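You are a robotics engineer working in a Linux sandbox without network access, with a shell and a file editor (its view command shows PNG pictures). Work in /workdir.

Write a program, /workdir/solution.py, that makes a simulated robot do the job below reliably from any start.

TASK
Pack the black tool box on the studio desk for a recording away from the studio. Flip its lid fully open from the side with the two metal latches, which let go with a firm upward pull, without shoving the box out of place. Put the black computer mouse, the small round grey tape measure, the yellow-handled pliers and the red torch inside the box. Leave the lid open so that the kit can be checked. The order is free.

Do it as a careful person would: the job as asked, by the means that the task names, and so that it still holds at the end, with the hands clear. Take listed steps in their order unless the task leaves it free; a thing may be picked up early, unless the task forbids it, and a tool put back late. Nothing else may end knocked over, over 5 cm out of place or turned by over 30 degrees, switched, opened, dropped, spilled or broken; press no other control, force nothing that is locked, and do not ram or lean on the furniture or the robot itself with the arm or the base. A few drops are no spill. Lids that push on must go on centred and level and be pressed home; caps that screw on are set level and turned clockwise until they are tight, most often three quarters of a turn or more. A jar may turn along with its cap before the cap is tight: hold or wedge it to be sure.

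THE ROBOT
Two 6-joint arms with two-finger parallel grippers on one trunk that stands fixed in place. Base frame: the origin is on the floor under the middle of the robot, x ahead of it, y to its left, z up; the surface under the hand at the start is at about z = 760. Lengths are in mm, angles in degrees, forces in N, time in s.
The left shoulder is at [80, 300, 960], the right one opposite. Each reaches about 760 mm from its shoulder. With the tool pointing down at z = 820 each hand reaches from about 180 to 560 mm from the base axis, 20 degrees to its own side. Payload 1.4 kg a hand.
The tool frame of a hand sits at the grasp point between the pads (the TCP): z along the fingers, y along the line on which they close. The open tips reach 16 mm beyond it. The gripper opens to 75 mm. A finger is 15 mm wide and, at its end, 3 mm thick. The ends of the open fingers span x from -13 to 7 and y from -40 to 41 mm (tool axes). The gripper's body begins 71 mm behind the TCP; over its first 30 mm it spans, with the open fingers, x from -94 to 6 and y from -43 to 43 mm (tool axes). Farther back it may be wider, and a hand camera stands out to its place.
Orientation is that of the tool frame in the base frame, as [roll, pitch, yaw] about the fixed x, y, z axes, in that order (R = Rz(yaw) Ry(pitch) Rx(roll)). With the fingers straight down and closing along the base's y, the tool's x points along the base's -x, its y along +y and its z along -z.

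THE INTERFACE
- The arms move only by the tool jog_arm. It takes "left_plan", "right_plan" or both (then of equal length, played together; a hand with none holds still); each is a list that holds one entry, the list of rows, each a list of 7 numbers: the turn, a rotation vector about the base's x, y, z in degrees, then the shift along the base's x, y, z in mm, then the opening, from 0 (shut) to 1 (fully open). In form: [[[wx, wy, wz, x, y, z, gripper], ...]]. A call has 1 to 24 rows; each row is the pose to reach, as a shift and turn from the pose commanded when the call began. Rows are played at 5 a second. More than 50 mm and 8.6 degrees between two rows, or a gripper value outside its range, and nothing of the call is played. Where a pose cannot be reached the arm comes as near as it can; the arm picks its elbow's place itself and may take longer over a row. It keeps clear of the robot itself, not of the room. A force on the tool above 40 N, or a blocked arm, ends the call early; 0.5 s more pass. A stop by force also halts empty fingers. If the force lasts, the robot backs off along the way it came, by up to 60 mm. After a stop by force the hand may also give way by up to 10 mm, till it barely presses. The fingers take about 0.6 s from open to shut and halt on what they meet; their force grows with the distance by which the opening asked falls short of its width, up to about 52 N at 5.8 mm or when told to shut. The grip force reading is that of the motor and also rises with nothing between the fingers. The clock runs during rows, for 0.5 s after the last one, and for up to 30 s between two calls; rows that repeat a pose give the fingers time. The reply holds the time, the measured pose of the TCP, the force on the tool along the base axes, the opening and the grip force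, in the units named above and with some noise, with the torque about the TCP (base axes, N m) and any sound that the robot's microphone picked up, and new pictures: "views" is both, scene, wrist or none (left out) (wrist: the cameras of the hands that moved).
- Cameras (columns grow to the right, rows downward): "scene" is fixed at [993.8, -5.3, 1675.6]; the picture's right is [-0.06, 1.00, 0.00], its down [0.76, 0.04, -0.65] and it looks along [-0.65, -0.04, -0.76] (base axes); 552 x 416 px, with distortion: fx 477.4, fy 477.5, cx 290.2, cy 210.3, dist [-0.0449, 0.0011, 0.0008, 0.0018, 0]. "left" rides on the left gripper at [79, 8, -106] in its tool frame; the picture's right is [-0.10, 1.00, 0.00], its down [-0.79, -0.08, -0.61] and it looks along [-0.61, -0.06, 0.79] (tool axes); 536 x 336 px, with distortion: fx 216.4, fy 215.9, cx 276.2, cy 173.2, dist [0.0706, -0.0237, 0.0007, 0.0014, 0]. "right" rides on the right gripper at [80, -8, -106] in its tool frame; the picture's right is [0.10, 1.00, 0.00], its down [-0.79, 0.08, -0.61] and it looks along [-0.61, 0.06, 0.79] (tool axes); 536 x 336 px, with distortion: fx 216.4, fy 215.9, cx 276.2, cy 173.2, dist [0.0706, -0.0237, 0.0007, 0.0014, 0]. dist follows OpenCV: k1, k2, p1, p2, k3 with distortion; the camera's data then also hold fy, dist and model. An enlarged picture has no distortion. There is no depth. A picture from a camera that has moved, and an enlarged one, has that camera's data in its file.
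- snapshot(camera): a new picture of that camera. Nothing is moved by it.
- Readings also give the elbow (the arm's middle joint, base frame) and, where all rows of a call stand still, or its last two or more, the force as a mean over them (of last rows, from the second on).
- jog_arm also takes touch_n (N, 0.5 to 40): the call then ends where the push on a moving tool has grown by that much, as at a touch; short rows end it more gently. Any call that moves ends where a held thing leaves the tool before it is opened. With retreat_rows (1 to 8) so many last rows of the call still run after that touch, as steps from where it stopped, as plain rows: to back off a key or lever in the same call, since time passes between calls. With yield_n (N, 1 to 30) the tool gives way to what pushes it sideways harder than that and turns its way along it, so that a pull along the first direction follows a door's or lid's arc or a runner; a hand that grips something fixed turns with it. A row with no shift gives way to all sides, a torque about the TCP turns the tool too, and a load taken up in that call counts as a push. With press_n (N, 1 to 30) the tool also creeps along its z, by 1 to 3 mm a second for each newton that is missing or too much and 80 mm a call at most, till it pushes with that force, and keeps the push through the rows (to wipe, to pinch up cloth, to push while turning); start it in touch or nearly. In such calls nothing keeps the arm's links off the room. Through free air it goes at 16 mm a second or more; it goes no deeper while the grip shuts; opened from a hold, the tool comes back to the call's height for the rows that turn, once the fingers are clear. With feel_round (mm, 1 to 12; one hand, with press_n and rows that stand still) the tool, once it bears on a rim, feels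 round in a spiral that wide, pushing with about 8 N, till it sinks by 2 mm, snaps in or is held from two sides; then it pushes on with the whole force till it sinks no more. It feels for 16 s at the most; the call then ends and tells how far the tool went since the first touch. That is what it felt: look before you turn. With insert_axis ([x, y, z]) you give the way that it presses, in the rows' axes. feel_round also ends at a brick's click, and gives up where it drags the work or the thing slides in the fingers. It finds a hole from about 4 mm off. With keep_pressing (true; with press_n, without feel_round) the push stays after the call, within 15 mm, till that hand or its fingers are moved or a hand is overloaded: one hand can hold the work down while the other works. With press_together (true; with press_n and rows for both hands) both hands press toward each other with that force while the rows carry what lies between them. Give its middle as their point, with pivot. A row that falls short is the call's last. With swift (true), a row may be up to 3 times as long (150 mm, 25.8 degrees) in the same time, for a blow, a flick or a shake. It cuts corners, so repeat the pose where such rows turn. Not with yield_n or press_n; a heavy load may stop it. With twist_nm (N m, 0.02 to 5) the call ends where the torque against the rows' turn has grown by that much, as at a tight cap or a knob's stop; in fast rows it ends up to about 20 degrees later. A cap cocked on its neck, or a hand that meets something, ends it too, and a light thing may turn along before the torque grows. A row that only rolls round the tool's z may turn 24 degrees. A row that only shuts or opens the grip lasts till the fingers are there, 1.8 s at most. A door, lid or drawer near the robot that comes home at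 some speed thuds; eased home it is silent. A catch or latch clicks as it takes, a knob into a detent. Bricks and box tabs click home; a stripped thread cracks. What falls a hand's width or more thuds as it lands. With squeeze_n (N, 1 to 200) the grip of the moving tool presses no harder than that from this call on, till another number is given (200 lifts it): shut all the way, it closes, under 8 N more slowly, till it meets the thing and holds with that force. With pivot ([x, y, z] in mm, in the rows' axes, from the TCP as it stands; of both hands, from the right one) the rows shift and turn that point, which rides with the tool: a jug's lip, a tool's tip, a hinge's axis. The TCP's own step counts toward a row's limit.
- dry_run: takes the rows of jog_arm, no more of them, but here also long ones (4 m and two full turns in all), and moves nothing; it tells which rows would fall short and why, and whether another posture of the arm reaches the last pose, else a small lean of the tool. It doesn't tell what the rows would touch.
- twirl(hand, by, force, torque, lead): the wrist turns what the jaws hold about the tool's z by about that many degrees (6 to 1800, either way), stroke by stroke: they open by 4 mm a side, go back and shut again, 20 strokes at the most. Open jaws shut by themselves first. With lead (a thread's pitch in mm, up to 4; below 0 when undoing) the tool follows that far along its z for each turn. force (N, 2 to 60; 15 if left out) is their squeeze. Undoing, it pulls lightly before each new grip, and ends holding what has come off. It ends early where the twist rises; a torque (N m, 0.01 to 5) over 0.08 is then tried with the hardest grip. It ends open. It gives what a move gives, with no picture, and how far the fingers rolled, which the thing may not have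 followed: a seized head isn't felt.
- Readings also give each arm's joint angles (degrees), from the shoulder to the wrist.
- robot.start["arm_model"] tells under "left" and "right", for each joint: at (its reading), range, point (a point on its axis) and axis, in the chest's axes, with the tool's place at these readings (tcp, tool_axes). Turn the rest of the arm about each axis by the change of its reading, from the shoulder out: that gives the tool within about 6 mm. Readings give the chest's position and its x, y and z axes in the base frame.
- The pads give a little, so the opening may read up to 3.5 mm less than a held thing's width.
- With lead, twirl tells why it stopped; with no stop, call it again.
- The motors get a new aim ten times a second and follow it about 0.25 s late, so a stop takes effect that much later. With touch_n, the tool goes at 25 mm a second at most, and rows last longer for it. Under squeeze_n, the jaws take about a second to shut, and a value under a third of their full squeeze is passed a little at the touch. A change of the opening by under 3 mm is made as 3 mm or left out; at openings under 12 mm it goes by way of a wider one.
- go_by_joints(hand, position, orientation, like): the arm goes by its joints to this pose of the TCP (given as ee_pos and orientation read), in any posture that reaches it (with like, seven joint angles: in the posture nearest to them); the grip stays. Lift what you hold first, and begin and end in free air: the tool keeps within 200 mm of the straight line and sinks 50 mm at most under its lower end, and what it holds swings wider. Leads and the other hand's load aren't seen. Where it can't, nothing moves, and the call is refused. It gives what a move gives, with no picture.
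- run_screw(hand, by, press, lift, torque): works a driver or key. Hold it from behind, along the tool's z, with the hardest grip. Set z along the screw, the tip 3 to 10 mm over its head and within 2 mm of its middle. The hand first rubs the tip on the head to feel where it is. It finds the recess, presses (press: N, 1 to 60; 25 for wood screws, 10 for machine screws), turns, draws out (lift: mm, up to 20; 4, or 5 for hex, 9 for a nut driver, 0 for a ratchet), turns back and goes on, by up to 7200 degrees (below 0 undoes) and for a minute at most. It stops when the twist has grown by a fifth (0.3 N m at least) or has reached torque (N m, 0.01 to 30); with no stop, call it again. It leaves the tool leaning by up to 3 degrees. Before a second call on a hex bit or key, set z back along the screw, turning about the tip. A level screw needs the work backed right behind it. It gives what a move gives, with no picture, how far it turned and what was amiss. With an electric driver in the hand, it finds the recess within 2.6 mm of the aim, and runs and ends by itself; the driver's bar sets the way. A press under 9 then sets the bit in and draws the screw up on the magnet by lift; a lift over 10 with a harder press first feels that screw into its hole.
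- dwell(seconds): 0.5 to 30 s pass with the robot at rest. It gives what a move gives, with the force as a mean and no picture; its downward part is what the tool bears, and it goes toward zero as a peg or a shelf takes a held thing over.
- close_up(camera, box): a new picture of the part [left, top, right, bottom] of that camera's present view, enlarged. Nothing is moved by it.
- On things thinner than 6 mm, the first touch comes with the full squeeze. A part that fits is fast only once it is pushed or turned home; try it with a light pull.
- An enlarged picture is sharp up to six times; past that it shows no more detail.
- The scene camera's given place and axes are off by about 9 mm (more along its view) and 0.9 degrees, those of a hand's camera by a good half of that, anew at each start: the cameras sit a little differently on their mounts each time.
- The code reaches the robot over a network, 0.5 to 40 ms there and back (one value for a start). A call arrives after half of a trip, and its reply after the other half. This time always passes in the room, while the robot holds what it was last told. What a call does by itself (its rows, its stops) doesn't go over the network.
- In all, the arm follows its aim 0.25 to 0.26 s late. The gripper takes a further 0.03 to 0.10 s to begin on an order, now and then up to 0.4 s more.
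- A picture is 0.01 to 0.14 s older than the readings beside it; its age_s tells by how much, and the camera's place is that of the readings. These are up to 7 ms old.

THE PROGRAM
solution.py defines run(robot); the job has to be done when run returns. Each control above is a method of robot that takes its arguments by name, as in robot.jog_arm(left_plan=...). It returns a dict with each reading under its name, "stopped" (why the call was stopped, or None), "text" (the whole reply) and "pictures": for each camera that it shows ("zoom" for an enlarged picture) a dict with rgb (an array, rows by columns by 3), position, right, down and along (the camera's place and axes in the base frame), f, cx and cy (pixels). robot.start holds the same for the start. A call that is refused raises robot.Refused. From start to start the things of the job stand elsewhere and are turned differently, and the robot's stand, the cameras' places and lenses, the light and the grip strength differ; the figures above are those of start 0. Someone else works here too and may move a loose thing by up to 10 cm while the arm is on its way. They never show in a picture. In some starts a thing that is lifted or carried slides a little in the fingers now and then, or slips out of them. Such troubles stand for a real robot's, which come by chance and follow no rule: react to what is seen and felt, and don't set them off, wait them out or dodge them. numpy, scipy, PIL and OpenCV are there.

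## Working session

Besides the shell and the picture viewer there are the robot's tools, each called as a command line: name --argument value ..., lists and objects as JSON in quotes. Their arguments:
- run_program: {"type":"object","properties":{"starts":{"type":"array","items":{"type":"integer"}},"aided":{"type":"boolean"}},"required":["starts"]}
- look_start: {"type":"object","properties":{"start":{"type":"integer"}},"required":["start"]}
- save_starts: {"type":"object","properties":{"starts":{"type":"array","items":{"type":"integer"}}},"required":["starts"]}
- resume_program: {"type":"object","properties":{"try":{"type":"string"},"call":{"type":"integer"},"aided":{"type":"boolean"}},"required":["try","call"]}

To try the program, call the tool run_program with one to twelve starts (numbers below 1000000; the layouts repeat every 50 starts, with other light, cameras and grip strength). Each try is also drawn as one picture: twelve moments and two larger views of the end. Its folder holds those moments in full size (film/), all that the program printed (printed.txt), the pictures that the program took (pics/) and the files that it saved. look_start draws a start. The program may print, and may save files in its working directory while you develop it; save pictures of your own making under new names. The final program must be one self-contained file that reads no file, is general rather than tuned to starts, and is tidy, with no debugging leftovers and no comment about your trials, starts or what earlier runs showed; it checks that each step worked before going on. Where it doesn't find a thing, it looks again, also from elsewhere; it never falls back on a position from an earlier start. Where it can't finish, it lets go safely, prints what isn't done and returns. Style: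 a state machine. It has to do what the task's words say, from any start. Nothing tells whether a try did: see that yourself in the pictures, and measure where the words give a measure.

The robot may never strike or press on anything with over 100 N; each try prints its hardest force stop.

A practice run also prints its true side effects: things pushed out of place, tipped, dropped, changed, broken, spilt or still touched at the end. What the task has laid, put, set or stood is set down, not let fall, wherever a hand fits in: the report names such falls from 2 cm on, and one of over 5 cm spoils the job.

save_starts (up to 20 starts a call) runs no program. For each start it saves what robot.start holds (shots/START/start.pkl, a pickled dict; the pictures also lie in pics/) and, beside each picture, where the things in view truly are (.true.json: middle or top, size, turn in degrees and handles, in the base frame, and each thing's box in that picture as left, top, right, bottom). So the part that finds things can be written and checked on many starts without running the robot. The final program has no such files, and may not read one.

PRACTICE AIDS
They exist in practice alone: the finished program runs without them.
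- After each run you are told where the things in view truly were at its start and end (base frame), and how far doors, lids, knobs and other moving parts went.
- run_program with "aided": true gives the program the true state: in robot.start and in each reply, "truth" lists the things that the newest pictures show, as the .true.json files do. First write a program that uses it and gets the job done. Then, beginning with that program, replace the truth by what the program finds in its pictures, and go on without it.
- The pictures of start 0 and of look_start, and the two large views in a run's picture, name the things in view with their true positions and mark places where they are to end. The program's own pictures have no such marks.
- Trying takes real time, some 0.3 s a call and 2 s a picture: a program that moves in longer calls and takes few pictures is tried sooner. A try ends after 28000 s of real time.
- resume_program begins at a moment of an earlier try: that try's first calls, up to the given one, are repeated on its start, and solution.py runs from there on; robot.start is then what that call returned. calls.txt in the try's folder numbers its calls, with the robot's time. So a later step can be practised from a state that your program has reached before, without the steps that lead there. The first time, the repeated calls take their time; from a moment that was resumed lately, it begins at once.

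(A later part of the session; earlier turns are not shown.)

```bash
cd /workdir/dev; cat p5_things.py
```

```text
# -------------------------------------------------------------- the things

class Kind:
    """A kind of thing: its look, the score that shows it is there, its bulk and how it is gripped.

    The grip is `width` wide, at `height`, within `along` of the middle; it may lean sideways by `lean` and be askew by `skew`.
    The fingers shut with `squeeze` newtons while their tips bear on the desk with `press`.
    Where that grip has no room, `spare` may give the same thing with another grip, and that one's frame.
    """

    def __init__(self, name, look, sure, balls, width, height, along, lean, skew, weight, squeeze, press):
        self.name, self.look, self.sure, self.balls = name, look, sure, np.array(balls, float)
        self.width, self.height, self.along, self.lean, self.skew = width, height, along, lean, skew
        self.weight, self.squeeze, self.press, self.opening = weight, squeeze, press, min(width + 20 + 0.5 * skew, OPEN)
        self.spare = None

    def fits(self, width):
        return abs(width - self.width) < min(12, self.width / 2)


def pliers(spread):
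    """Pliers with the handles `spread` degrees apart: nearly shut they are taken by both handles, else by either one."""
    joint, turned, spare = np.array([44.0, 0, 0]), about(2, spread), None
    halves = {1: (np.zeros(3), np.eye(3)), -1: (joint - turned @ joint, turned)}
    grips = [(pose_of(halves[side], (-10, 17.9 * side, 0), about(2, -6.4 * side)), 14, 6 + spread / 2) for side in (-1, 1)]
    for frame, width, skew in grips + [((np.zeros(3), about(2, spread / 2)), 50, 22)] * int(spread < 6):
        shape, balls = [], []
        for side, half in halves.items():
            half = pose_of(relative(frame), *half)
            shape.append(placed(handle_shape(side), *half))
            balls.append(pose_of(half, [(x, 20 * side, 8) for x in (-78, -50, -22, 6)] + [(46 + 11 * side, 0, 8), (80, 0, 8)])[0])
        kind = Kind("pliers", Look(np.vstack(shape), "yellow", period=360), 0.5, np.c_[np.vstack(balls), np.full(12, 8)],
                    width, 8, (-62, 8), 10, skew, 2.0, 45, 3.0)
        kind.spare, spare = spare and (spare[0], pose_of(relative(frame), *spare[1])), (kind, frame)
    return kind


TORCH = Kind("torch", Look(torch_shape(), "red"), 0.42,
             [(x, 0, 15 + (x + 70) / 30, 15) for x in (-68, -45, -22, 0, 22)] + [(45, 0, 22, 22), (64, 0, 22, 22)],
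             31, 17, (-52, 14), 30, 18, 1.7, 45, 1.0)
MOUSE = Kind("mouse", Look(mouse_shape(), clear=(78, 54)), 0.38,
             [(x, y, 19, 19) for x in (-37, -12, 12, 37) for y in (-12, 12)], 63, 17, (-20, 16), 14, 8, 1.0, 28, 1.5)
TAPE = Kind("tape measure", Look(tape_shape(), clear=(58, 40)), 0.34,
            [(x, y, z, 6) for x in (-29, 29) for y in (-10, 10) for z in (6, 61)] + [(x, 0, z, 16) for x in (-17, 17) for z in (17, 50)],
            32, 46, (-4, 4), 12, 35, 1.5, 40, 0.0)
FLAT_TAPE = Kind("tape measure", Look(round_shape([(29, 33.5), (33, 28)], [(3, 29, 33.5)]), clear=(56, 56), step=(7, 7, 180)), 0.44,
                 [(x, y, 17, 17) for x in (-12, 12) for y in (-12, 12)], 66, 16, (-1, 1), 5, 90, 1.5, 40, 1.5)
FORMS = [[pliers(spread) for spread in np.linspace(0, 26, 7)], [TORCH], [MOUSE], [TAPE, FLAT_TAPE]]
KINDS = [forms[0] for forms in FORMS]; PLIERS = KINDS[0]  #D
REGION = (170, -560), (720, 440)


class Thing:
    """A thing of the kit, in which of its forms it lies, and where it is thought to be."""

    def __init__(self, forms):
        self.kind, self.forms, self.place, self.tries, self.missed = forms[0], forms, None, 0, []
        self.seen = self.waits = self.held = self.packed = False

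    @property
    def frame(self):
        return np.append(self.place[:2], DESK + self.packed * Box.FLOOR), about(2, self.place[2])

    def lay(self, origin, axes):
        self.place = np.append(origin[:2], np.degrees(np.arctan2(axes[1, 0], axes[0, 0])))

    def doubt(self, place):
        """What a place loses in score for each time that the thing was sought there in vain."""
        return 0.05 * sum(np.linalg.norm(place[:2] - missed[:2]) < 15 for missed in self.missed)

    def solids(self):
        return [Balls(pose_of(self.frame, self.kind.balls[:, :3])[0], self.kind.balls[:, 3] + 1)]


def backed(tcp, axes, back, up=0.0):
    """A pose drawn back along the fingers and raised."""
    return tcp - axes[..., 2] * np.asarray(back)[..., None] + up * UP, axes


def comfort(count, checks):
    """A score for the least of several margins; a check is made only on rows that the earlier ones left some hope."""
    margin = np.full(count, 18.0)
    for check in checks:
        rows = np.flatnonzero(margin > -15)
        if len(rows):
            margin[rows] = np.minimum(margin[rows], check(rows))
        margin[margin <= -15] -= 5
    return np.interp(margin, (-400, -12, 0, 2, 5, 12, 18), (-500, -110, -45, -15, 3, 16, 20))


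def hand_margin(side, tcp, axes, opening, solids):
    """The arm's room in mm at poses; the fingertips may come closer to things than the rest, and touch the desk."""
    hand = hand_balls(opening)
    tips = tcp[:, None] + hand[:12, :3] @ np.swapaxes(axes, 1, 2)
    free = gap(tips, hand[:12, 3], [solid for solid in solids if solid is not DESK_TOP])
    return np.minimum(room_and_gap(side, inverse(side, tcp, axes), hand[12:], solids), np.minimum(free + 5, 3 * free))


class Reach:
    """Poses (x, y, z in the box; yaw, tilt, lean) in which a hand gets deep into the open box."""

    LOW, HIGH = (-170, -75, 0, -190, -45, -50), (170, 75, 125, 190, 72, 50)

    def __init__(self, box, side, solids):
        def score(x):
            tcp, axes = self.pose(box, x)
            margin = hand_margin(side, tcp, axes, 55, solids + box.solids())
            return 2 * np.minimum(margin, 12) - 0.6 * np.maximum(x[:, 2], 20) - 0.1 * abs(x[:, 5])

        points = RANDOM.uniform(self.LOW, self.HIGH, (120000, 6))
        points = points[joint_room(inverse(side, *self.pose(box, points))) > -1][:6000]
        points = np.vstack([points, self.LOW])
        points = points[peaks(points, score(points), 35, 120)]
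        points, values = polish(score, points, (20, 12, 14, 10, 9, 9), 8, 24, self.LOW, self.HIGH)
        self.points = points[values > values.max() - 22]

    @staticmethod
    def pose(box, x):
        return pose_of(box.frame, x[..., :3])[0], tool_axes(*x[..., 3:].T)


class Move:
    """A way for one hand to take a thing and to set it down elsewhere.

    Its first choices are the grip: which way round and how far askew, tilt, lean, place along the thing, and the height to look from.
    """

    CLOSE, WAY_OUT = 30.0, ((0, 0), (22, 0), (22, 45))

    def __init__(self, thing, side, solids):
        self.thing, self.kind, self.side, self.solids = thing, thing.kind, side, solids
        self.low = (-1, -50, -self.kind.lean, self.kind.along[0], 35)
        self.high = (1, 62, self.kind.lean, self.kind.along[1], 90)
        self.choice, self.value, self.anywhere, self.early = None, -np.inf, False, False

    def grip(self, choices):
        """TCP and tool axes in the thing's frame."""
        flip, tilt, lean, along = choices.T[:4]
        axes = tool_axes(180 * (flip > 0), tilt, lean)
        point = np.multiply.outer(along, (1, 0, 0)) + self.kind.height * UP
        return backed(point, axes, straddle(point, axes, self.kind.width + 8, 1.5))

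    def grasp(self, frame, choices):
        """Where the fingers shut on the thing in a frame; if they are askew, that turns it into line."""
        (tcp, axes), point = self.grip(choices), np.multiply.outer(choices[..., 3], (1, 0, 0))
        askew = about(2, self.kind.skew * (2 * abs(choices[..., 0]) - 1))
        return pose_of(frame, point + apply(askew, tcp - point), askew @ axes)

    def hold(self):
        return self.grasp(self.thing.frame, self.choice)

    def load(self, choices):
        """Centres of the held thing's balls in the tool frame."""
        tcp, axes = self.grip(choices)
        return (self.kind.balls[:, :3] - tcp[..., None, :]) @ axes

    def strain(self, choices):
        flip, tilt, lean, along, hover = choices.T[:5]
        awkward = abs(2 * abs(flip) - 1) + (lean / self.kind.lean) ** 2 + (along / self.kind.along[0]) ** 2
        return 6 * awkward + ((tilt - 5) / 22) ** 2 + (90 - hover) / 20

    def pick_checks(self, frame, choices, solids):
        def check(rows, limit):
            back = np.minimum(choices[rows, 4], limit)
            return hand_margin(self.side, *backed(tcp[rows], axes[rows], back), OPEN if limit else self.kind.opening, solids)

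        tcp, axes = self.grasp(frame, choices)
        return [functools.partial(check, limit=limit) for limit in (0, np.inf, self.CLOSE)]

    def place_checks(self, tcp, axes, load):
        def check(rows, back, up):
            at, turned = backed(tcp[rows], axes[rows], back, up)
            centres = at[:, None] + load[rows] @ np.swapaxes(turned, 1, 2)
            return np.minimum(hand_margin(self.side, at, turned, self.kind.width + 12, self.solids),
                              gap(centres, self.kind.balls[:, 3], hard) + 3)

        hard = [solid for solid in self.solids if isinstance(solid, Solid) and solid is not DESK_TOP]
        return [functools.partial(check, back=back, up=up) for back, up in self.WAY_OUT]

    def picks(self, choices):
        return [] if self.anywhere else self.pick_checks(self.thing.frame, choices, self.solids)

    def seek(self, targets, low, high, spread):
        """Search all choices, starting from the given targets and from the grips that are within reach."""
        low, high = np.array(self.low + low, float), np.array(self.high + high, float)
        grips = RANDOM.uniform(self.low, self.high, (1500, 5))
        values = comfort(len(grips), self.picks(grips)) - self.strain(grips) / 2
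        if values.max() > -90:
            grips = grips[values > values.max() - 16 + min(values.max(), 0) / 2]
            points = np.clip(np.c_[grips[RANDOM.choice(len(grips), len(targets))], targets], low, high)
            spread = np.r_[0.2, 10, 0.3 * self.kind.lean, 6, 12, spread]
            points = points[peaks(points / spread, self.score(points), 3, 16)]
            points = polish(self.score, points, spread, 7, 36, low, high)[0]
            self.choice, self.value = climb(self.score, points, 0.5 * spread, 8, 4, 200, low, high)


class Packing(Move):
    """Into the open box; its further choices are the hand's pose there."""

    WAY_OUT = ((0, 0), (22, 0), (22, 50), (22, 110))

    def __init__(self, thing, side, solids, box, reach, packed, anywhere=False):
        super().__init__(thing, side, solids + box.solids())
        self.box, self.packed, self.anywhere = box, packed, anywhere
        spread = np.array([14, 10, 8, 7, 7, 6])
        targets = reach.points[RANDOM.choice(len(reach.points), 4000)]
        targets = targets + RANDOM.normal(size=targets.shape) * spread * RANDOM.uniform(0, 1.5, (len(targets), 1))
        self.seek(targets, Reach.LOW, Reach.HIGH, spread)

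    def target(self, choices):
        """The hand's pose, raised till the thing clears the box's floor and what lies there, and the thing's fall."""
        (tcp, axes), radii = Reach.pose(self.box, choices[..., 5:]), self.kind.balls[:, 3]
        centres = tcp[..., None, :] + self.load(choices) @ np.swapaxes(axes, -1, -2)
        floor = DESK + self.box.FLOOR
        rise = np.maximum((floor + radii - centres[..., 2]).max(-1), straddle(tcp, axes, self.kind.width + 8, floor) * -axes[..., 2, 2])
        for other in self.packed:
            offsets = other.centres - centres[..., None, :]
            overlap = (radii[:, None] + other.radii) ** 2 - (offsets[..., :2] ** 2).sum(-1)
            rise = np.maximum(rise, np.where(overlap > 0, offsets[..., 2] + np.sqrt(abs(overlap)), 0).max((-1, -2)))
        return tcp + rise[..., None] * UP, axes, centres[..., 2].mean(-1) + rise - floor - self.kind.balls[:, 2].mean()

    def score(self, choices):
        tcp, axes, fall = self.target(choices)
        load, (origin, turned) = self.load(choices), self.box.frame
        inside = abs((tcp[:, None] + load @ np.swapaxes(axes, 1, 2) - origin) @ turned)[..., :2]
        checks = [lambda rows: (self.box.INSIDE - inside - self.kind.balls[:, 3:]).min((1, 2)) + 9]
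        checks += self.place_checks(tcp, axes, load) + self.picks(choices)
        if self.kind is TAPE:
            fall = fall + np.interp(abs(choices[:, 10] - choices[:, 2]), (10, 25), (0, 17))
        cost = np.interp(fall, (0, 15, 34, 44, 200), (0, 6, 17, 32, 400))
        depth = 0.012 * abs(tcp[:, 1] - arm_base(self.side)[1])
        return comfort(len(choices), checks) - self.strain(choices) - cost + depth


class Staging(Move):
    """To a spot on the desk from which a packing move can take it; its further choices are that place."""

    def __init__(self, thing, side, solids, brink, packing, early=False):
        super().__init__(thing, side, solids)
        self.brink, self.packing, self.early = brink, packing, early
        low, high = (200, -420, -190), (600, 300, 190)
        self.seek(RANDOM.uniform(low, high, (9000, 3)), low, high, (20, 20, 12))

    def spot(self, choices):
        return np.concatenate([choices[..., 5:7], DESK + 0 * choices[..., 7:]], -1), about(2, choices[..., 7])

    def target(self, choices):
        return (*pose_of(self.spot(choices), *self.grip(choices)), 0.0)

    def score(self, choices):
        (origin, turned), packing = self.spot(choices), self.packing
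        centres = origin[:, None] + self.kind.balls[:, :3] @ np.swapaxes(turned, 1, 2)
        others = [solid for solid in packing.solids + self.solids if solid is not DESK_TOP]
        checks = [lambda rows: gap(centres, self.kind.balls[:, 3], others) - 8,
                  lambda rows: np.minimum(gap(centres[rows], -20, [self.brink]), self.brink.distance(origin[rows]) - 28)]
        checks += packing.pick_checks((origin, turned), np.tile(packing.choice, (len(choices), 1)), packing.solids)
        checks += self.place_checks(*self.target(choices)[:2], self.load(choices))
        checks += self.picks(choices)
        return comfort(len(choices), checks) - self.strain(choices) - 0.008 * np.linalg.norm(choices[:, 5:7] - self.thing.place[:2], axis=1)
```

```bash
cd /workdir/dev; cat p0_head.py p1_kin.py p3_arm.py
```

```text
"""Open the tool box and pack the mouse, the tape measure, the pliers and the torch into it.

The hand cameras calibrate the arms and find everything by its edges. `Job` is the state machine:
survey, unlatch, open_lid, then pick, put and check for each thing, and finish; `choose` selects
the next step, `find` looks for a thing that is not where it was, and `recover` follows a failure.
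Lengths are in mm, angles in degrees and forces in N, all in the robot's base frame.
"""

import copy
import functools
import itertools
import re

import cv2
import numpy as np
from scipy.spatial.transform import Rotation

DESK = 760.0
OPEN = 75.0
UP = np.array([0.0, 0.0, 1.0])
SIDES = {"left": 1.0, "right": -1.0}
RANDOM = np.random.default_rng(1)


# ---------------------------------------------------------------- geometry

def unit(v):
    v = np.asarray(v, float)
    return v / np.maximum(np.linalg.norm(v, axis=-1, keepdims=True), 1e-9)


def turn(axis, degrees):
    """Rotation matrix (or a stack of them) about an axis."""
    vectors = np.multiply.outer(np.asarray(degrees, float), unit(axis))
    return Rotation.from_rotvec(vectors.reshape(-1, 3), degrees=True).as_matrix().reshape(vectors.shape[:-1] + (3, 3))


def rotvec(matrix):
    return Rotation.from_matrix(matrix).as_rotvec(degrees=True)


def rotmat(vector):
    return Rotation.from_rotvec(vector, degrees=True).as_matrix()


def wrap(degrees, period=360.0):
    return (degrees + period / 2) % period - period / 2


def about(axis, degrees):
    """Rotation matrices about the x (0), y (1) or z (2) axis."""
    angle = np.radians(np.asarray(degrees, float))
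    i, j = (axis + 1) % 3, (axis + 2) % 3
    matrix = np.zeros(angle.shape + (3, 3))
    matrix[..., axis, axis] = 1
    matrix[..., i, i] = matrix[..., j, j] = np.cos(angle)
    matrix[..., j, i], matrix[..., i, j] = np.sin(angle), -np.sin(angle)
    return matrix


def apply(matrix, vector):
    return (matrix @ np.asarray(vector, float)[..., None])[..., 0]


def tool_axes(yaw, tilt=0.0, lean=0.0):
    """Fingers down with the camera behind them, seen along `yaw`; `tilt` swings
    the fingers forward about the closing line, `lean` swings them sideways."""
    return about(2, yaw) @ about(0, lean) @ about(1, 180.0 - np.asarray(tilt))


def grid(*axes):
    return np.stack(np.meshgrid(*axes, indexing="ij"), -1).reshape(-1, len(axes)).astype(float)


def pose_of(frame, point, axes=np.eye(3)):
    """A point and axes given in a frame (origin, axes), in the base frame."""
    return frame[0] + apply(frame[1], point), frame[1] @ axes


def relative(frame):
    """The base frame as seen from a frame."""
    return -frame[0] @ frame[1], frame[1].T


def climb(score, points, spread, rounds=6, keep=8, children=200, low=-np.inf, high=np.inf):
    """Best point and score of a random search that narrows round the best of `points`."""
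    values = score(points)
    for i in range(rounds):
        best = np.argsort(-values)[:keep]
        noise = RANDOM.normal(size=(children, points.shape[1]))
        noise *= (RANDOM.uniform(size=noise.shape) < 0.7) * np.multiply(spread, 0.15 ** (i / rounds))
        new = np.clip(points[RANDOM.choice(best, children)] + noise, low, high)
        points, values = np.vstack([points[best], new]), np.append(values[best], score(new))
    return points[values.argmax()], values.max()


def polish(score, points, spread, rounds=4, children=30, low=-np.inf, high=np.inf):
    """Let each of several points climb to its own nearest peak; returns them and their scores."""
    for i in range(rounds):
        noise = RANDOM.normal(size=(len(points), children, points.shape[1])) * np.multiply(spread, 0.15 ** (i / rounds))
        noise *= (RANDOM.uniform(size=noise.shape) < 0.7) * (np.arange(children) > 0)[:, None]
        trials = np.clip(points[:, None] + noise, low, high)
        values = score(trials.reshape(-1, points.shape[1])).reshape(len(points), children)
        points = trials[np.arange(len(points)), values.argmax(1)]
    return points, values.max(1)


def peaks(points, values, apart, count):
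    """Indices of the best points that lie apart from each other."""
    found, left = [], np.argsort(-values)
    while len(left) and len(found) < count:
        found.append(left[0])
        left = left[np.linalg.norm(points[left] - points[left[0]], axis=1) > apart]
    return found


def search(score, low, high, count=2000, rounds=6):
    """Best point and score between two corners."""
    low, high = np.array(low, float), np.array(high, float)
    points = RANDOM.uniform(low, high, (count, len(low)))
    return climb(score, points, 0.12 * (high - low), rounds, max(count // 200, 8), max(count // 6, 200), low, high)


# -------------------------------------------------------------- kinematics
# Joints: base yaw, shoulder, elbow, wrist pitch, wrist yaw, roll (degrees).

Q_LOW = np.array([-120.0, -88.0, 2.0, -88.0, -88.0, -118.0])
Q_HIGH = np.array([120.0, 118.0, 175.0, 88.0, 88.0, 118.0])
SHOULDER, UPPER_ARM, FOREARM, WRIST, HAND, CRANK = 20.0, 264.0, 252.2, 74.0, 166.3, 44.0
FOREARM_BEND = np.arctan2(60.0, 245.0)


def arm_base(side):
    return np.array([60.0, 300.0 * SIDES[side], 960.0])


def forward(side, q):
    """TCP, tool axes and the points (shoulder, elbow, forearm root, wrist, wrist centre, wrist motor)."""
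    yaw, shoulder, elbow, pitch, swing, roll = np.moveaxis(np.radians(q), -1, 0)[..., None]
    out = np.concatenate([np.cos(yaw), np.sin(yaw), 0 * yaw], -1)
    across = np.cross(UP, out)

    def along(angle):
        return np.sin(angle) * out + np.cos(angle) * UP

    slope = shoulder + elbow + pitch
    p_shoulder = arm_base(side) + SHOULDER * out
    p_elbow = p_shoulder + UPPER_ARM * along(shoulder)
    p_wrist = p_elbow + FOREARM * along(shoulder + elbow - FOREARM_BEND)
    p_centre = p_wrist + WRIST * along(slope)
    z = np.cos(swing) * along(slope) + np.sin(swing) * across
    x0 = along(slope + np.pi / 2)
    x = np.cos(roll) * x0 + np.sin(roll) * np.cross(z, x0)
    p_root = p_elbow + 60 * along(shoulder + elbow - np.pi / 2)
    points = np.stack([p_shoulder, p_elbow, p_root, p_wrist, p_centre, p_centre - 84 * x0], -2)
    return p_centre + HAND * z + CRANK * x, np.stack([x, np.cross(z, x), z], -1), points


def inverse(side, p, axes, nearest=False):
    """Joint angles for a tool pose (or a stack of them); out of reach they are NaN, or the nearest."""
    x, z = axes[..., 0], axes[..., 2]
    w = p - HAND * z - CRANK * x - arm_base(side)
    x, z = np.broadcast_to(x, w.shape), np.broadcast_to(z, w.shape)
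    yaw = np.arctan2(w[..., 1], w[..., 0])
    out = np.stack([np.cos(yaw), np.sin(yaw), 0 * yaw], -1)
    swing = np.arcsin(np.clip((z * np.cross(UP, out)).sum(-1), -1, 1))
    slope = np.arctan2((z * out).sum(-1), z[..., 2]) % (2 * np.pi)
    r = (w * out).sum(-1) - WRIST * np.sin(slope) - SHOULDER
    h = w[..., 2] - WRIST * np.cos(slope)
    cosine = (r * r + h * h - UPPER_ARM ** 2 - FOREARM ** 2) / (2 * UPPER_ARM * FOREARM)
    bend = np.arccos(np.clip(cosine, -1, 1) if nearest else np.where(abs(cosine) <= 1, cosine, np.nan))
    shoulder = np.arctan2(r, h) - np.arctan2(FOREARM * np.sin(bend), UPPER_ARM + FOREARM * np.cos(bend))
    elbow = bend + FOREARM_BEND
    x0 = np.cos(slope)[..., None] * out - np.sin(slope)[..., None] * UP
    roll = np.arctan2((x * np.cross(z, x0)).sum(-1), (x * x0).sum(-1))
    return np.degrees(np.stack([yaw, shoulder, elbow, slope - shoulder - elbow, swing, roll], -1))


def swung(side, q, shift):
    """The posture in which the three big joints alone have moved the fingertips by `shift`."""
    def tips(q):
        tcp, axes, _ = forward(side, q)
        return tcp + 16 * axes[..., 2]

    target, nudges = tips(q) + shift, np.eye(3, 6)
    for _ in range(3):
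        levers = (tips(q[..., None, :] + 0.01 * nudges) - tips(q)[..., None, :]) / 0.01
        damped = levers @ np.swapaxes(levers, -1, -2) + 0.1 * np.eye(3)
        q = q + apply(np.linalg.inv(np.nan_to_num(damped, nan=0.0) + 1e-9 * np.eye(3)) @ levers, target - tips(q)) @ nudges
    return q


def joint_room(q):
    """Degrees left to the nearest joint limit or to the stretched elbow."""
    room = np.minimum(q - Q_LOW, Q_HIGH - q).min(-1)
    return np.nan_to_num(np.minimum(room, (q[..., 2] - 25.0) / 2), nan=-99.0)


# -------------------------------------------------------------- collisions

class Solid:
    """A box with rounded edges; with zero half sizes also a capsule or a ball."""

    def __init__(self, centre, half=(0, 0, 0), axes=np.eye(3), radius=0.0):
        self.centre, self.half = np.asarray(centre, float), np.asarray(half, float)
        self.axes, self.radius = axes, radius

    def distance(self, points):
        d = abs((points - self.centre) @ self.axes) - self.half
        outside = np.maximum(d, 0)
        return np.sqrt((outside * outside).sum(-1)) + np.minimum(d.max(-1), 0) - self.radius

    def hides(self, eye, points):
        start, ray = (eye - self.centre) @ self.axes, (points - eye) @ self.axes + 1e-9
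        a, b = (-self.half - self.radius - start) / ray, (self.half + self.radius - start) / ray
        return np.maximum(np.minimum(a, b).max(-1), 0) < np.minimum(np.maximum(a, b).min(-1), 1)


class Balls:
    """Several balls as one obstacle."""

    def __init__(self, centres, radii):
        self.centres, self.radii = centres, radii

    def distance(self, points):
        squares = (points * points).sum(-1)[..., None] - 2 * points @ self.centres.T + (self.centres ** 2).sum(-1)
        return (np.sqrt(np.maximum(squares, 0)) - self.radii).min(-1)


DESK_TOP = Solid([700, 0, DESK - 100], [1500, 1500, 100])
CHEST = Solid([50, 0, 835], [128, 445, 40])
MAST = Solid([0, 0, 1300], [0, 0, 450], radius=40)


def hand_balls(opening):
    """Balls (x, y, z, radius) in the tool frame that cover fingers, body and camera."""
    finger = [(2, 12, 4), (-6, 12, 4), (1, -2, 5), (-16, -2, 5), (-1, -20, 7), (-30, -20, 7),
              (-3, -42, 10), (-27, -42, 10), (-51, -42, 10), (-6, -68, 13), (-44, -68, 13), (-82, -68, 13)]
    balls = [(x, s * (opening / 2 + r - 2), z, r) for x, z, r in finger for s in (-1, 1)]
    balls += [(x, y, -86, 18) for x in (-12, -76) for y in (-27, 0, 27)]
    balls += [(-44, 0, -120, 33), (2, 0, -126, 9), (26, 0, -123, 9), (52, 0, -120, 9), (84, 0, -113, 22)]
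    return np.array(balls, float)


ARM_MIX = np.array([(1 - t, t, 0, 0, 0, 0) for t in (0.4, 0.6, 0.8, 1.0)]
                   + [(0, 0, 1 - t, t, 0, 0) for t in np.linspace(0, 1, 8)]
                   + [(0, 0, 0, 0.5, 0.5, 0), (0, 0, 0, 0, 1, 0), (0, 0, 0, 0, 0.45, 0.55), (0, 0, 0, 0, 0, 1)])
ARM_RADII = np.array([40] * 4 + [36] + [32] * 5 + [36, 42, 36, 35, 39, 39], float)


def arm_balls(side, q, hand):
    """Centres (..., n, 3) and radii (n) of balls over the whole arm; `hand` are those in the tool frame."""
    tcp, axes, points = forward(side, q)
    centres = [tcp[..., None, :] + hand[:, :3] @ np.swapaxes(axes, -1, -2), ARM_MIX @ points]
    return np.concatenate(centres, -2), np.concatenate([hand[:, 3], ARM_RADII])


def gap(centres, radii, solids):
    return np.min([(solid.distance(centres) - radii).min(-1) for solid in solids], 0)


def clearance(side, q, hand, solids):
    """Smallest gap in mm between the arm and the solids, or the hand and its own shoulder, for each posture."""
    centres, radii = arm_balls(side, np.nan_to_num(q), hand)
    shoulder = gap(centres[..., :len(hand), :], hand[:, 3], [Solid(arm_base(side), radius=66)])
    return np.where(np.isnan(q).any(-1), -99.0, np.minimum(gap(centres, radii, solids), shoulder))


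def straddle(point, axes, opening, floor):
    """How far back along the fingers the TCP must stay from a point for their tips to clear a floor."""
    tips = hand_balls(opening)[:8]
    lowest = (axes[..., 2, :] @ tips[:, :3].T - tips[:, 3]).min(-1)
    return np.maximum(floor - lowest - point[..., 2], 0) / np.maximum(-axes[..., 2, 2], 0.1)


Q_WEIGHT = np.array([1.0, 1.0, 0.8, 0.6, 0.5, 0.3])


def joint_line(a, b, step=2.0):
    count = int(np.linalg.norm((b - a) * Q_WEIGHT) / step) + 1
    return a + (b - a) * np.linspace(0, 1, count + 1)[:, None]


def find_path(start, goal, is_free, rounds=1200):
    """Corners of a free path in joint space (two random trees, then short cuts), or None."""
    def passable(a, b):
        return is_free(joint_line(a, b)).all()

    if passable(start, goal):
        return [start, goal]
    trees = [([start], [None]), ([goal], [None])]

    def grow(tree, target):
        nodes, parents = tree
        near = int(np.argmin(np.linalg.norm((np.array(nodes) - target) * Q_WEIGHT, axis=1)))
        line = joint_line(nodes[near], target)
        free = np.append(is_free(line), False)
        reach = int(np.argmin(free)) - 1
        if reach > 0:
            nodes.append(line[reach] if reach == len(line) - 1 else line[(reach + 1) * 2 // 3])
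            parents.append(near)
        return reach > 0, reach == len(line) - 1

    def branch(tree):
        nodes, parents = tree
        index, out = len(nodes) - 1, []
        while index is not None:
            out.append(nodes[index])
            index = parents[index]
        return out

    for i in range(rounds):
        middle = start + (goal - start) * RANDOM.uniform()
        spread = np.array([15, 25, 25, 30, 20, 20]) * (0.5 + min(i / 150, 1.5))
        target = np.clip(middle + RANDOM.normal(size=6) * spread, Q_LOW + 5, Q_HIGH - 5)
        first, second = trees[i % 2], trees[1 - i % 2]
        if grow(first, target)[0] and grow(second, first[0][-1])[1]:
            break
    else:
        return None
    path = branch(trees[0])[::-1] + branch(trees[1])[1:]
    for _ in range(40):
        i, j = sorted(RANDOM.choice(len(path) - 1, 2))
        a = path[i] + (path[i + 1] - path[i]) * RANDOM.uniform()
        b = path[j] + (path[j + 1] - path[j]) * RANDOM.uniform()
        if i < j and passable(a, b):
            path = path[:i + 1] + [a, b] + path[j + 1:]
    return path


# -------------------------------------------------------------------- arms

class Failed(Exception):
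    """A step did not work; the state machine decides what follows."""


def jog(orders, **options):
    """Play equally long lists of poses on one or both arms; False after a stop or a row that fell short."""
    arms = list(orders)
    rows, last = [], [arm.aim for arm in arms]
    for poses in zip(*orders.values()):
        steps = [(new[0] - old[0], rotvec(new[1] @ old[1].T)) for new, old in zip(poses, last)]
        size = max(max(np.linalg.norm(shift) / 49, np.linalg.norm(swing) / 8.45) for shift, swing in steps)
        shares = [3 / max(size, 3)] if options.get("swift") else np.linspace(0, 1, int(size) + 2)[1:]
        rows += [[(old[0] + shift * t, rotmat(swing * t) @ old[1]) for old, (shift, swing) in zip(last, steps)] for t in shares]
        last = rows[-1]
    if len(arms) == 1 and arms[0].squeeze:
        options["squeeze_n"] = arms[0].squeeze
    for i in range(0, len(rows), 24):
        parts = dict(zip(arms, zip(*rows[i:i + 24])))
        plans = {arm.side + "_plan": [np.round([[*rotvec(axes @ arm.aim[1].T), *(tcp - arm.aim[0]), arm.opening / OPEN]
                                                for tcp, axes in part], 4).tolist()] for arm, part in parts.items()}
        reply = arms[0].robot.jog_arm(**plans, **options)
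        short = [int(row) for row in re.findall(r"out of reach.*?row (\d+)", reply["text"])]
        for arm in (arms[0], arms[0].other):
            arm.reply = reply
            if reply["stopped"]:
                arm.anchor()
                arm.adrift = True
            elif arm in parts:
                arm.aim, arm.goal = parts[arm][min(short, default=0) - 1], arm.q if short else arm.goal
        if reply["stopped"] or short:
            return False
    return True


class Arm:
    """One arm, moved in true joint angles: the readings plus the calibration."""

    FRICTION = np.array([0.17, 0.1, 0.3, 0.25, 0.32, 0.3])
    STIFFNESS = np.array([90.0, 90.0, 90.0, 12.0, 12.0, 12.0])
    WRIST_LEAD = 7.5

    def __init__(self, robot, side):
        self.robot, self.side, self.other = robot, side, None
        self.reply = robot.start
        self.calibration = Calibration()
        self.aim = reading_pose(self.reply, side)
        self.goal = self.q
        self.heading, self.trim, self.adrift = np.zeros(6), np.zeros(6), False
        self.opening, self.squeeze = OPEN, None
        self.load, self.weight = np.zeros((0, 4)), 0.0

    @property
    def q(self):
        return inverse(self.side, *reading_pose(self.reply, self.side), nearest=True) + self.calibration.values[:6]

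    @property
    def pose(self):
        return forward(self.side, self.q)[:2]

    @property
    def miss(self):
        return self.pose[0] - forward(self.side, self.goal)[0]

    @property
    def width(self):
        return self.reply[self.side + "_gripper_width"]

    @property
    def balls(self):
        return np.vstack([hand_balls(max(self.opening, self.width)), self.load])

    def anchor(self):
        """Take the readings for the commanded pose."""
        self.aim, self.goal, self.trim = reading_pose(self.reply, self.side), self.q, np.zeros(6)

    def lag(self, q):
        """Degrees by which friction holds each joint back; the shoulder's grows with the arm's reach."""
        reach = np.linalg.norm((forward(self.side, q)[2][4] - arm_base(self.side))[:2])
        return (self.FRICTION + np.eye(6)[1] * reach / 900) * self.heading

    def give(self, q, force, torque=(0, 0, 0)):
        """Degrees by which the order must lead each joint for the TCP to exert a force and a torque."""
        tcp, axes, _ = forward(self.side, q + np.vstack([np.zeros(6), np.degrees(0.001) * np.eye(6)]))
        effort = (tcp[1:] - tcp[0]) @ force + 1000 * np.radians(rotvec(axes[1:] @ axes[0].T)) @ torque
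        lead = np.degrees(effort / self.STIFFNESS)
        return lead * self.WRIST_LEAD / max(*abs(lead[3:]), self.WRIST_LEAD)

    def order(self, q, *effort):
        """The pose to ask for to get to a posture, ahead of friction and load."""
        self.heading = np.clip(self.heading + (q - self.goal) / 0.15, -1, 1)
        self.goal = q
        lead = self.trim + self.lag(q) + self.give(q, *(effort or [self.weight * UP]))
        return forward(self.side, np.clip(q + lead - self.calibration.values[:6], Q_LOW, Q_HIGH))[:2]

    def play(self, postures, **options):
        return jog({self: [self.order(q) for q in postures]}, **options)

    def follow(self, line, step, **options):
        """Move along a dense line of postures, by about `step` mm a row."""
        tcp = forward(self.side, line)[0]
        length = np.maximum(np.linalg.norm(np.diff(tcp, axis=0), axis=1), 5.2 * np.linalg.norm(np.diff(line, axis=0), axis=1))
        run = np.r_[0, np.cumsum(length / np.broadcast_to(step, len(line))[1:] + 1e-9)]
        stops = np.linspace(0, run[-1], int(run[-1]) + 2)[1:]
        return self.play(np.stack([np.interp(stops, run, column) for column in line.T], 1), **options)

    def straight(self, tcp, axes=None, step=10.0, **options):
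        start, start_axes, _ = forward(self.side, self.goal)
        t = np.linspace(0, 1, 25)[:, None]
        swing = np.zeros(3) if axes is None else rotvec(axes @ start_axes.T)
        line = inverse(self.side, start + (tcp - start) * t, rotmat(swing * t) @ start_axes, nearest=True)
        return self.follow(np.clip(line, Q_LOW - 1, Q_HIGH + 1), step, **options)

    def settle(self, tolerance=1.5):
        """In free air, work off what sag and friction leave between the goal and the readings."""
        for _ in range(4):
            if np.linalg.norm(self.miss) < tolerance:
                break
            error = self.goal - self.q
            heading = np.where(abs(error) > 0.12, np.sign(error), self.heading)
            self.trim = np.clip(self.trim + np.where(heading * self.heading > 0, 0.8, 0.4) * error, -5, 5)
            self.heading = heading
            self.play([self.goal])

    def grip(self, opening, squeeze=None):
        self.opening, self.squeeze = float(np.clip(opening, 0, OPEN)), squeeze or self.squeeze
        jog({self: [self.aim] * 3})

    def look(self):
        view = View(self.side, {**self.reply, "pictures": self.robot.snapshot(camera=self.side)["pictures"]})
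        view.position, view.axes = self.calibration.camera(view, self.calibration.values)
        return view

    def solids(self, q=None, margin=0.0):
        """The arm as an obstacle to the other one."""
        hand = np.vstack([[(-5, 0, -5, 34), (-25, 0, -40, 52), (-44, 0, -95, 62), (65, 0, -113, 42)], self.load])
        centres, radii = arm_balls(self.side, self.q if q is None else q, hand)
        return [Balls(centres, radii + margin)]

    def route(self, goal, solids, margin=35.0):
        """A line of postures round the solids, closer to them only near a tight start or goal."""
        start, balls = self.goal, self.balls
        ends = np.array([start, goal])
        tight = clearance(self.side, ends, balls, solids) - 2

        def is_free(q):
            away = np.linalg.norm((q[:, None] - ends) * Q_WEIGHT, axis=-1)
            needed = np.minimum(wanted, (tight + 0.03 * wanted * np.maximum(away - 2, 0)).min(1))
            return (clearance(self.side, q, balls, solids) > needed) & (joint_room(q) > min(0, joint_room(ends).min() - 1))

        for wanted in (margin, margin / 2, margin / 5):
            path = find_path(start, goal, is_free)
            if path:
                return np.vstack([joint_line(a, b, 0.5) for a, b in zip(path, path[1:])])
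        raise Failed("no free path for the %s arm" % self.side)

    def travel(self, goal, solids, margin=35.0):
        """Go round the solids to a posture. After a stop the commanded pose is known only roughly, till the arm hangs free again."""
        tcp, axes = reading_pose(self.reply, self.side)
        if self.adrift and max(np.linalg.norm(tcp - self.aim[0]), 4 * np.linalg.norm(rotvec(axes @ self.aim[1].T))) > 15 + 8 * self.weight:
            note("  anchor", self.side, tcp - self.aim[0], rotvec(axes @ self.aim[1].T))  #D
            self.anchor()
        line = self.route(goal, solids, margin)
        self.trim = np.zeros(6)
        done = self.follow(line, np.clip(clearance(self.side, line, self.balls, solids) * 0.8, 8, 40))
        if done and self.adrift and not self.weight:
            note("  adrift", self.side, self.miss)  #D
            self.aim, self.adrift = forward(self.side, self.q + self.lag(goal) - self.calibration.values[:6])[:2], False
            return self.play([goal])
        return done
```

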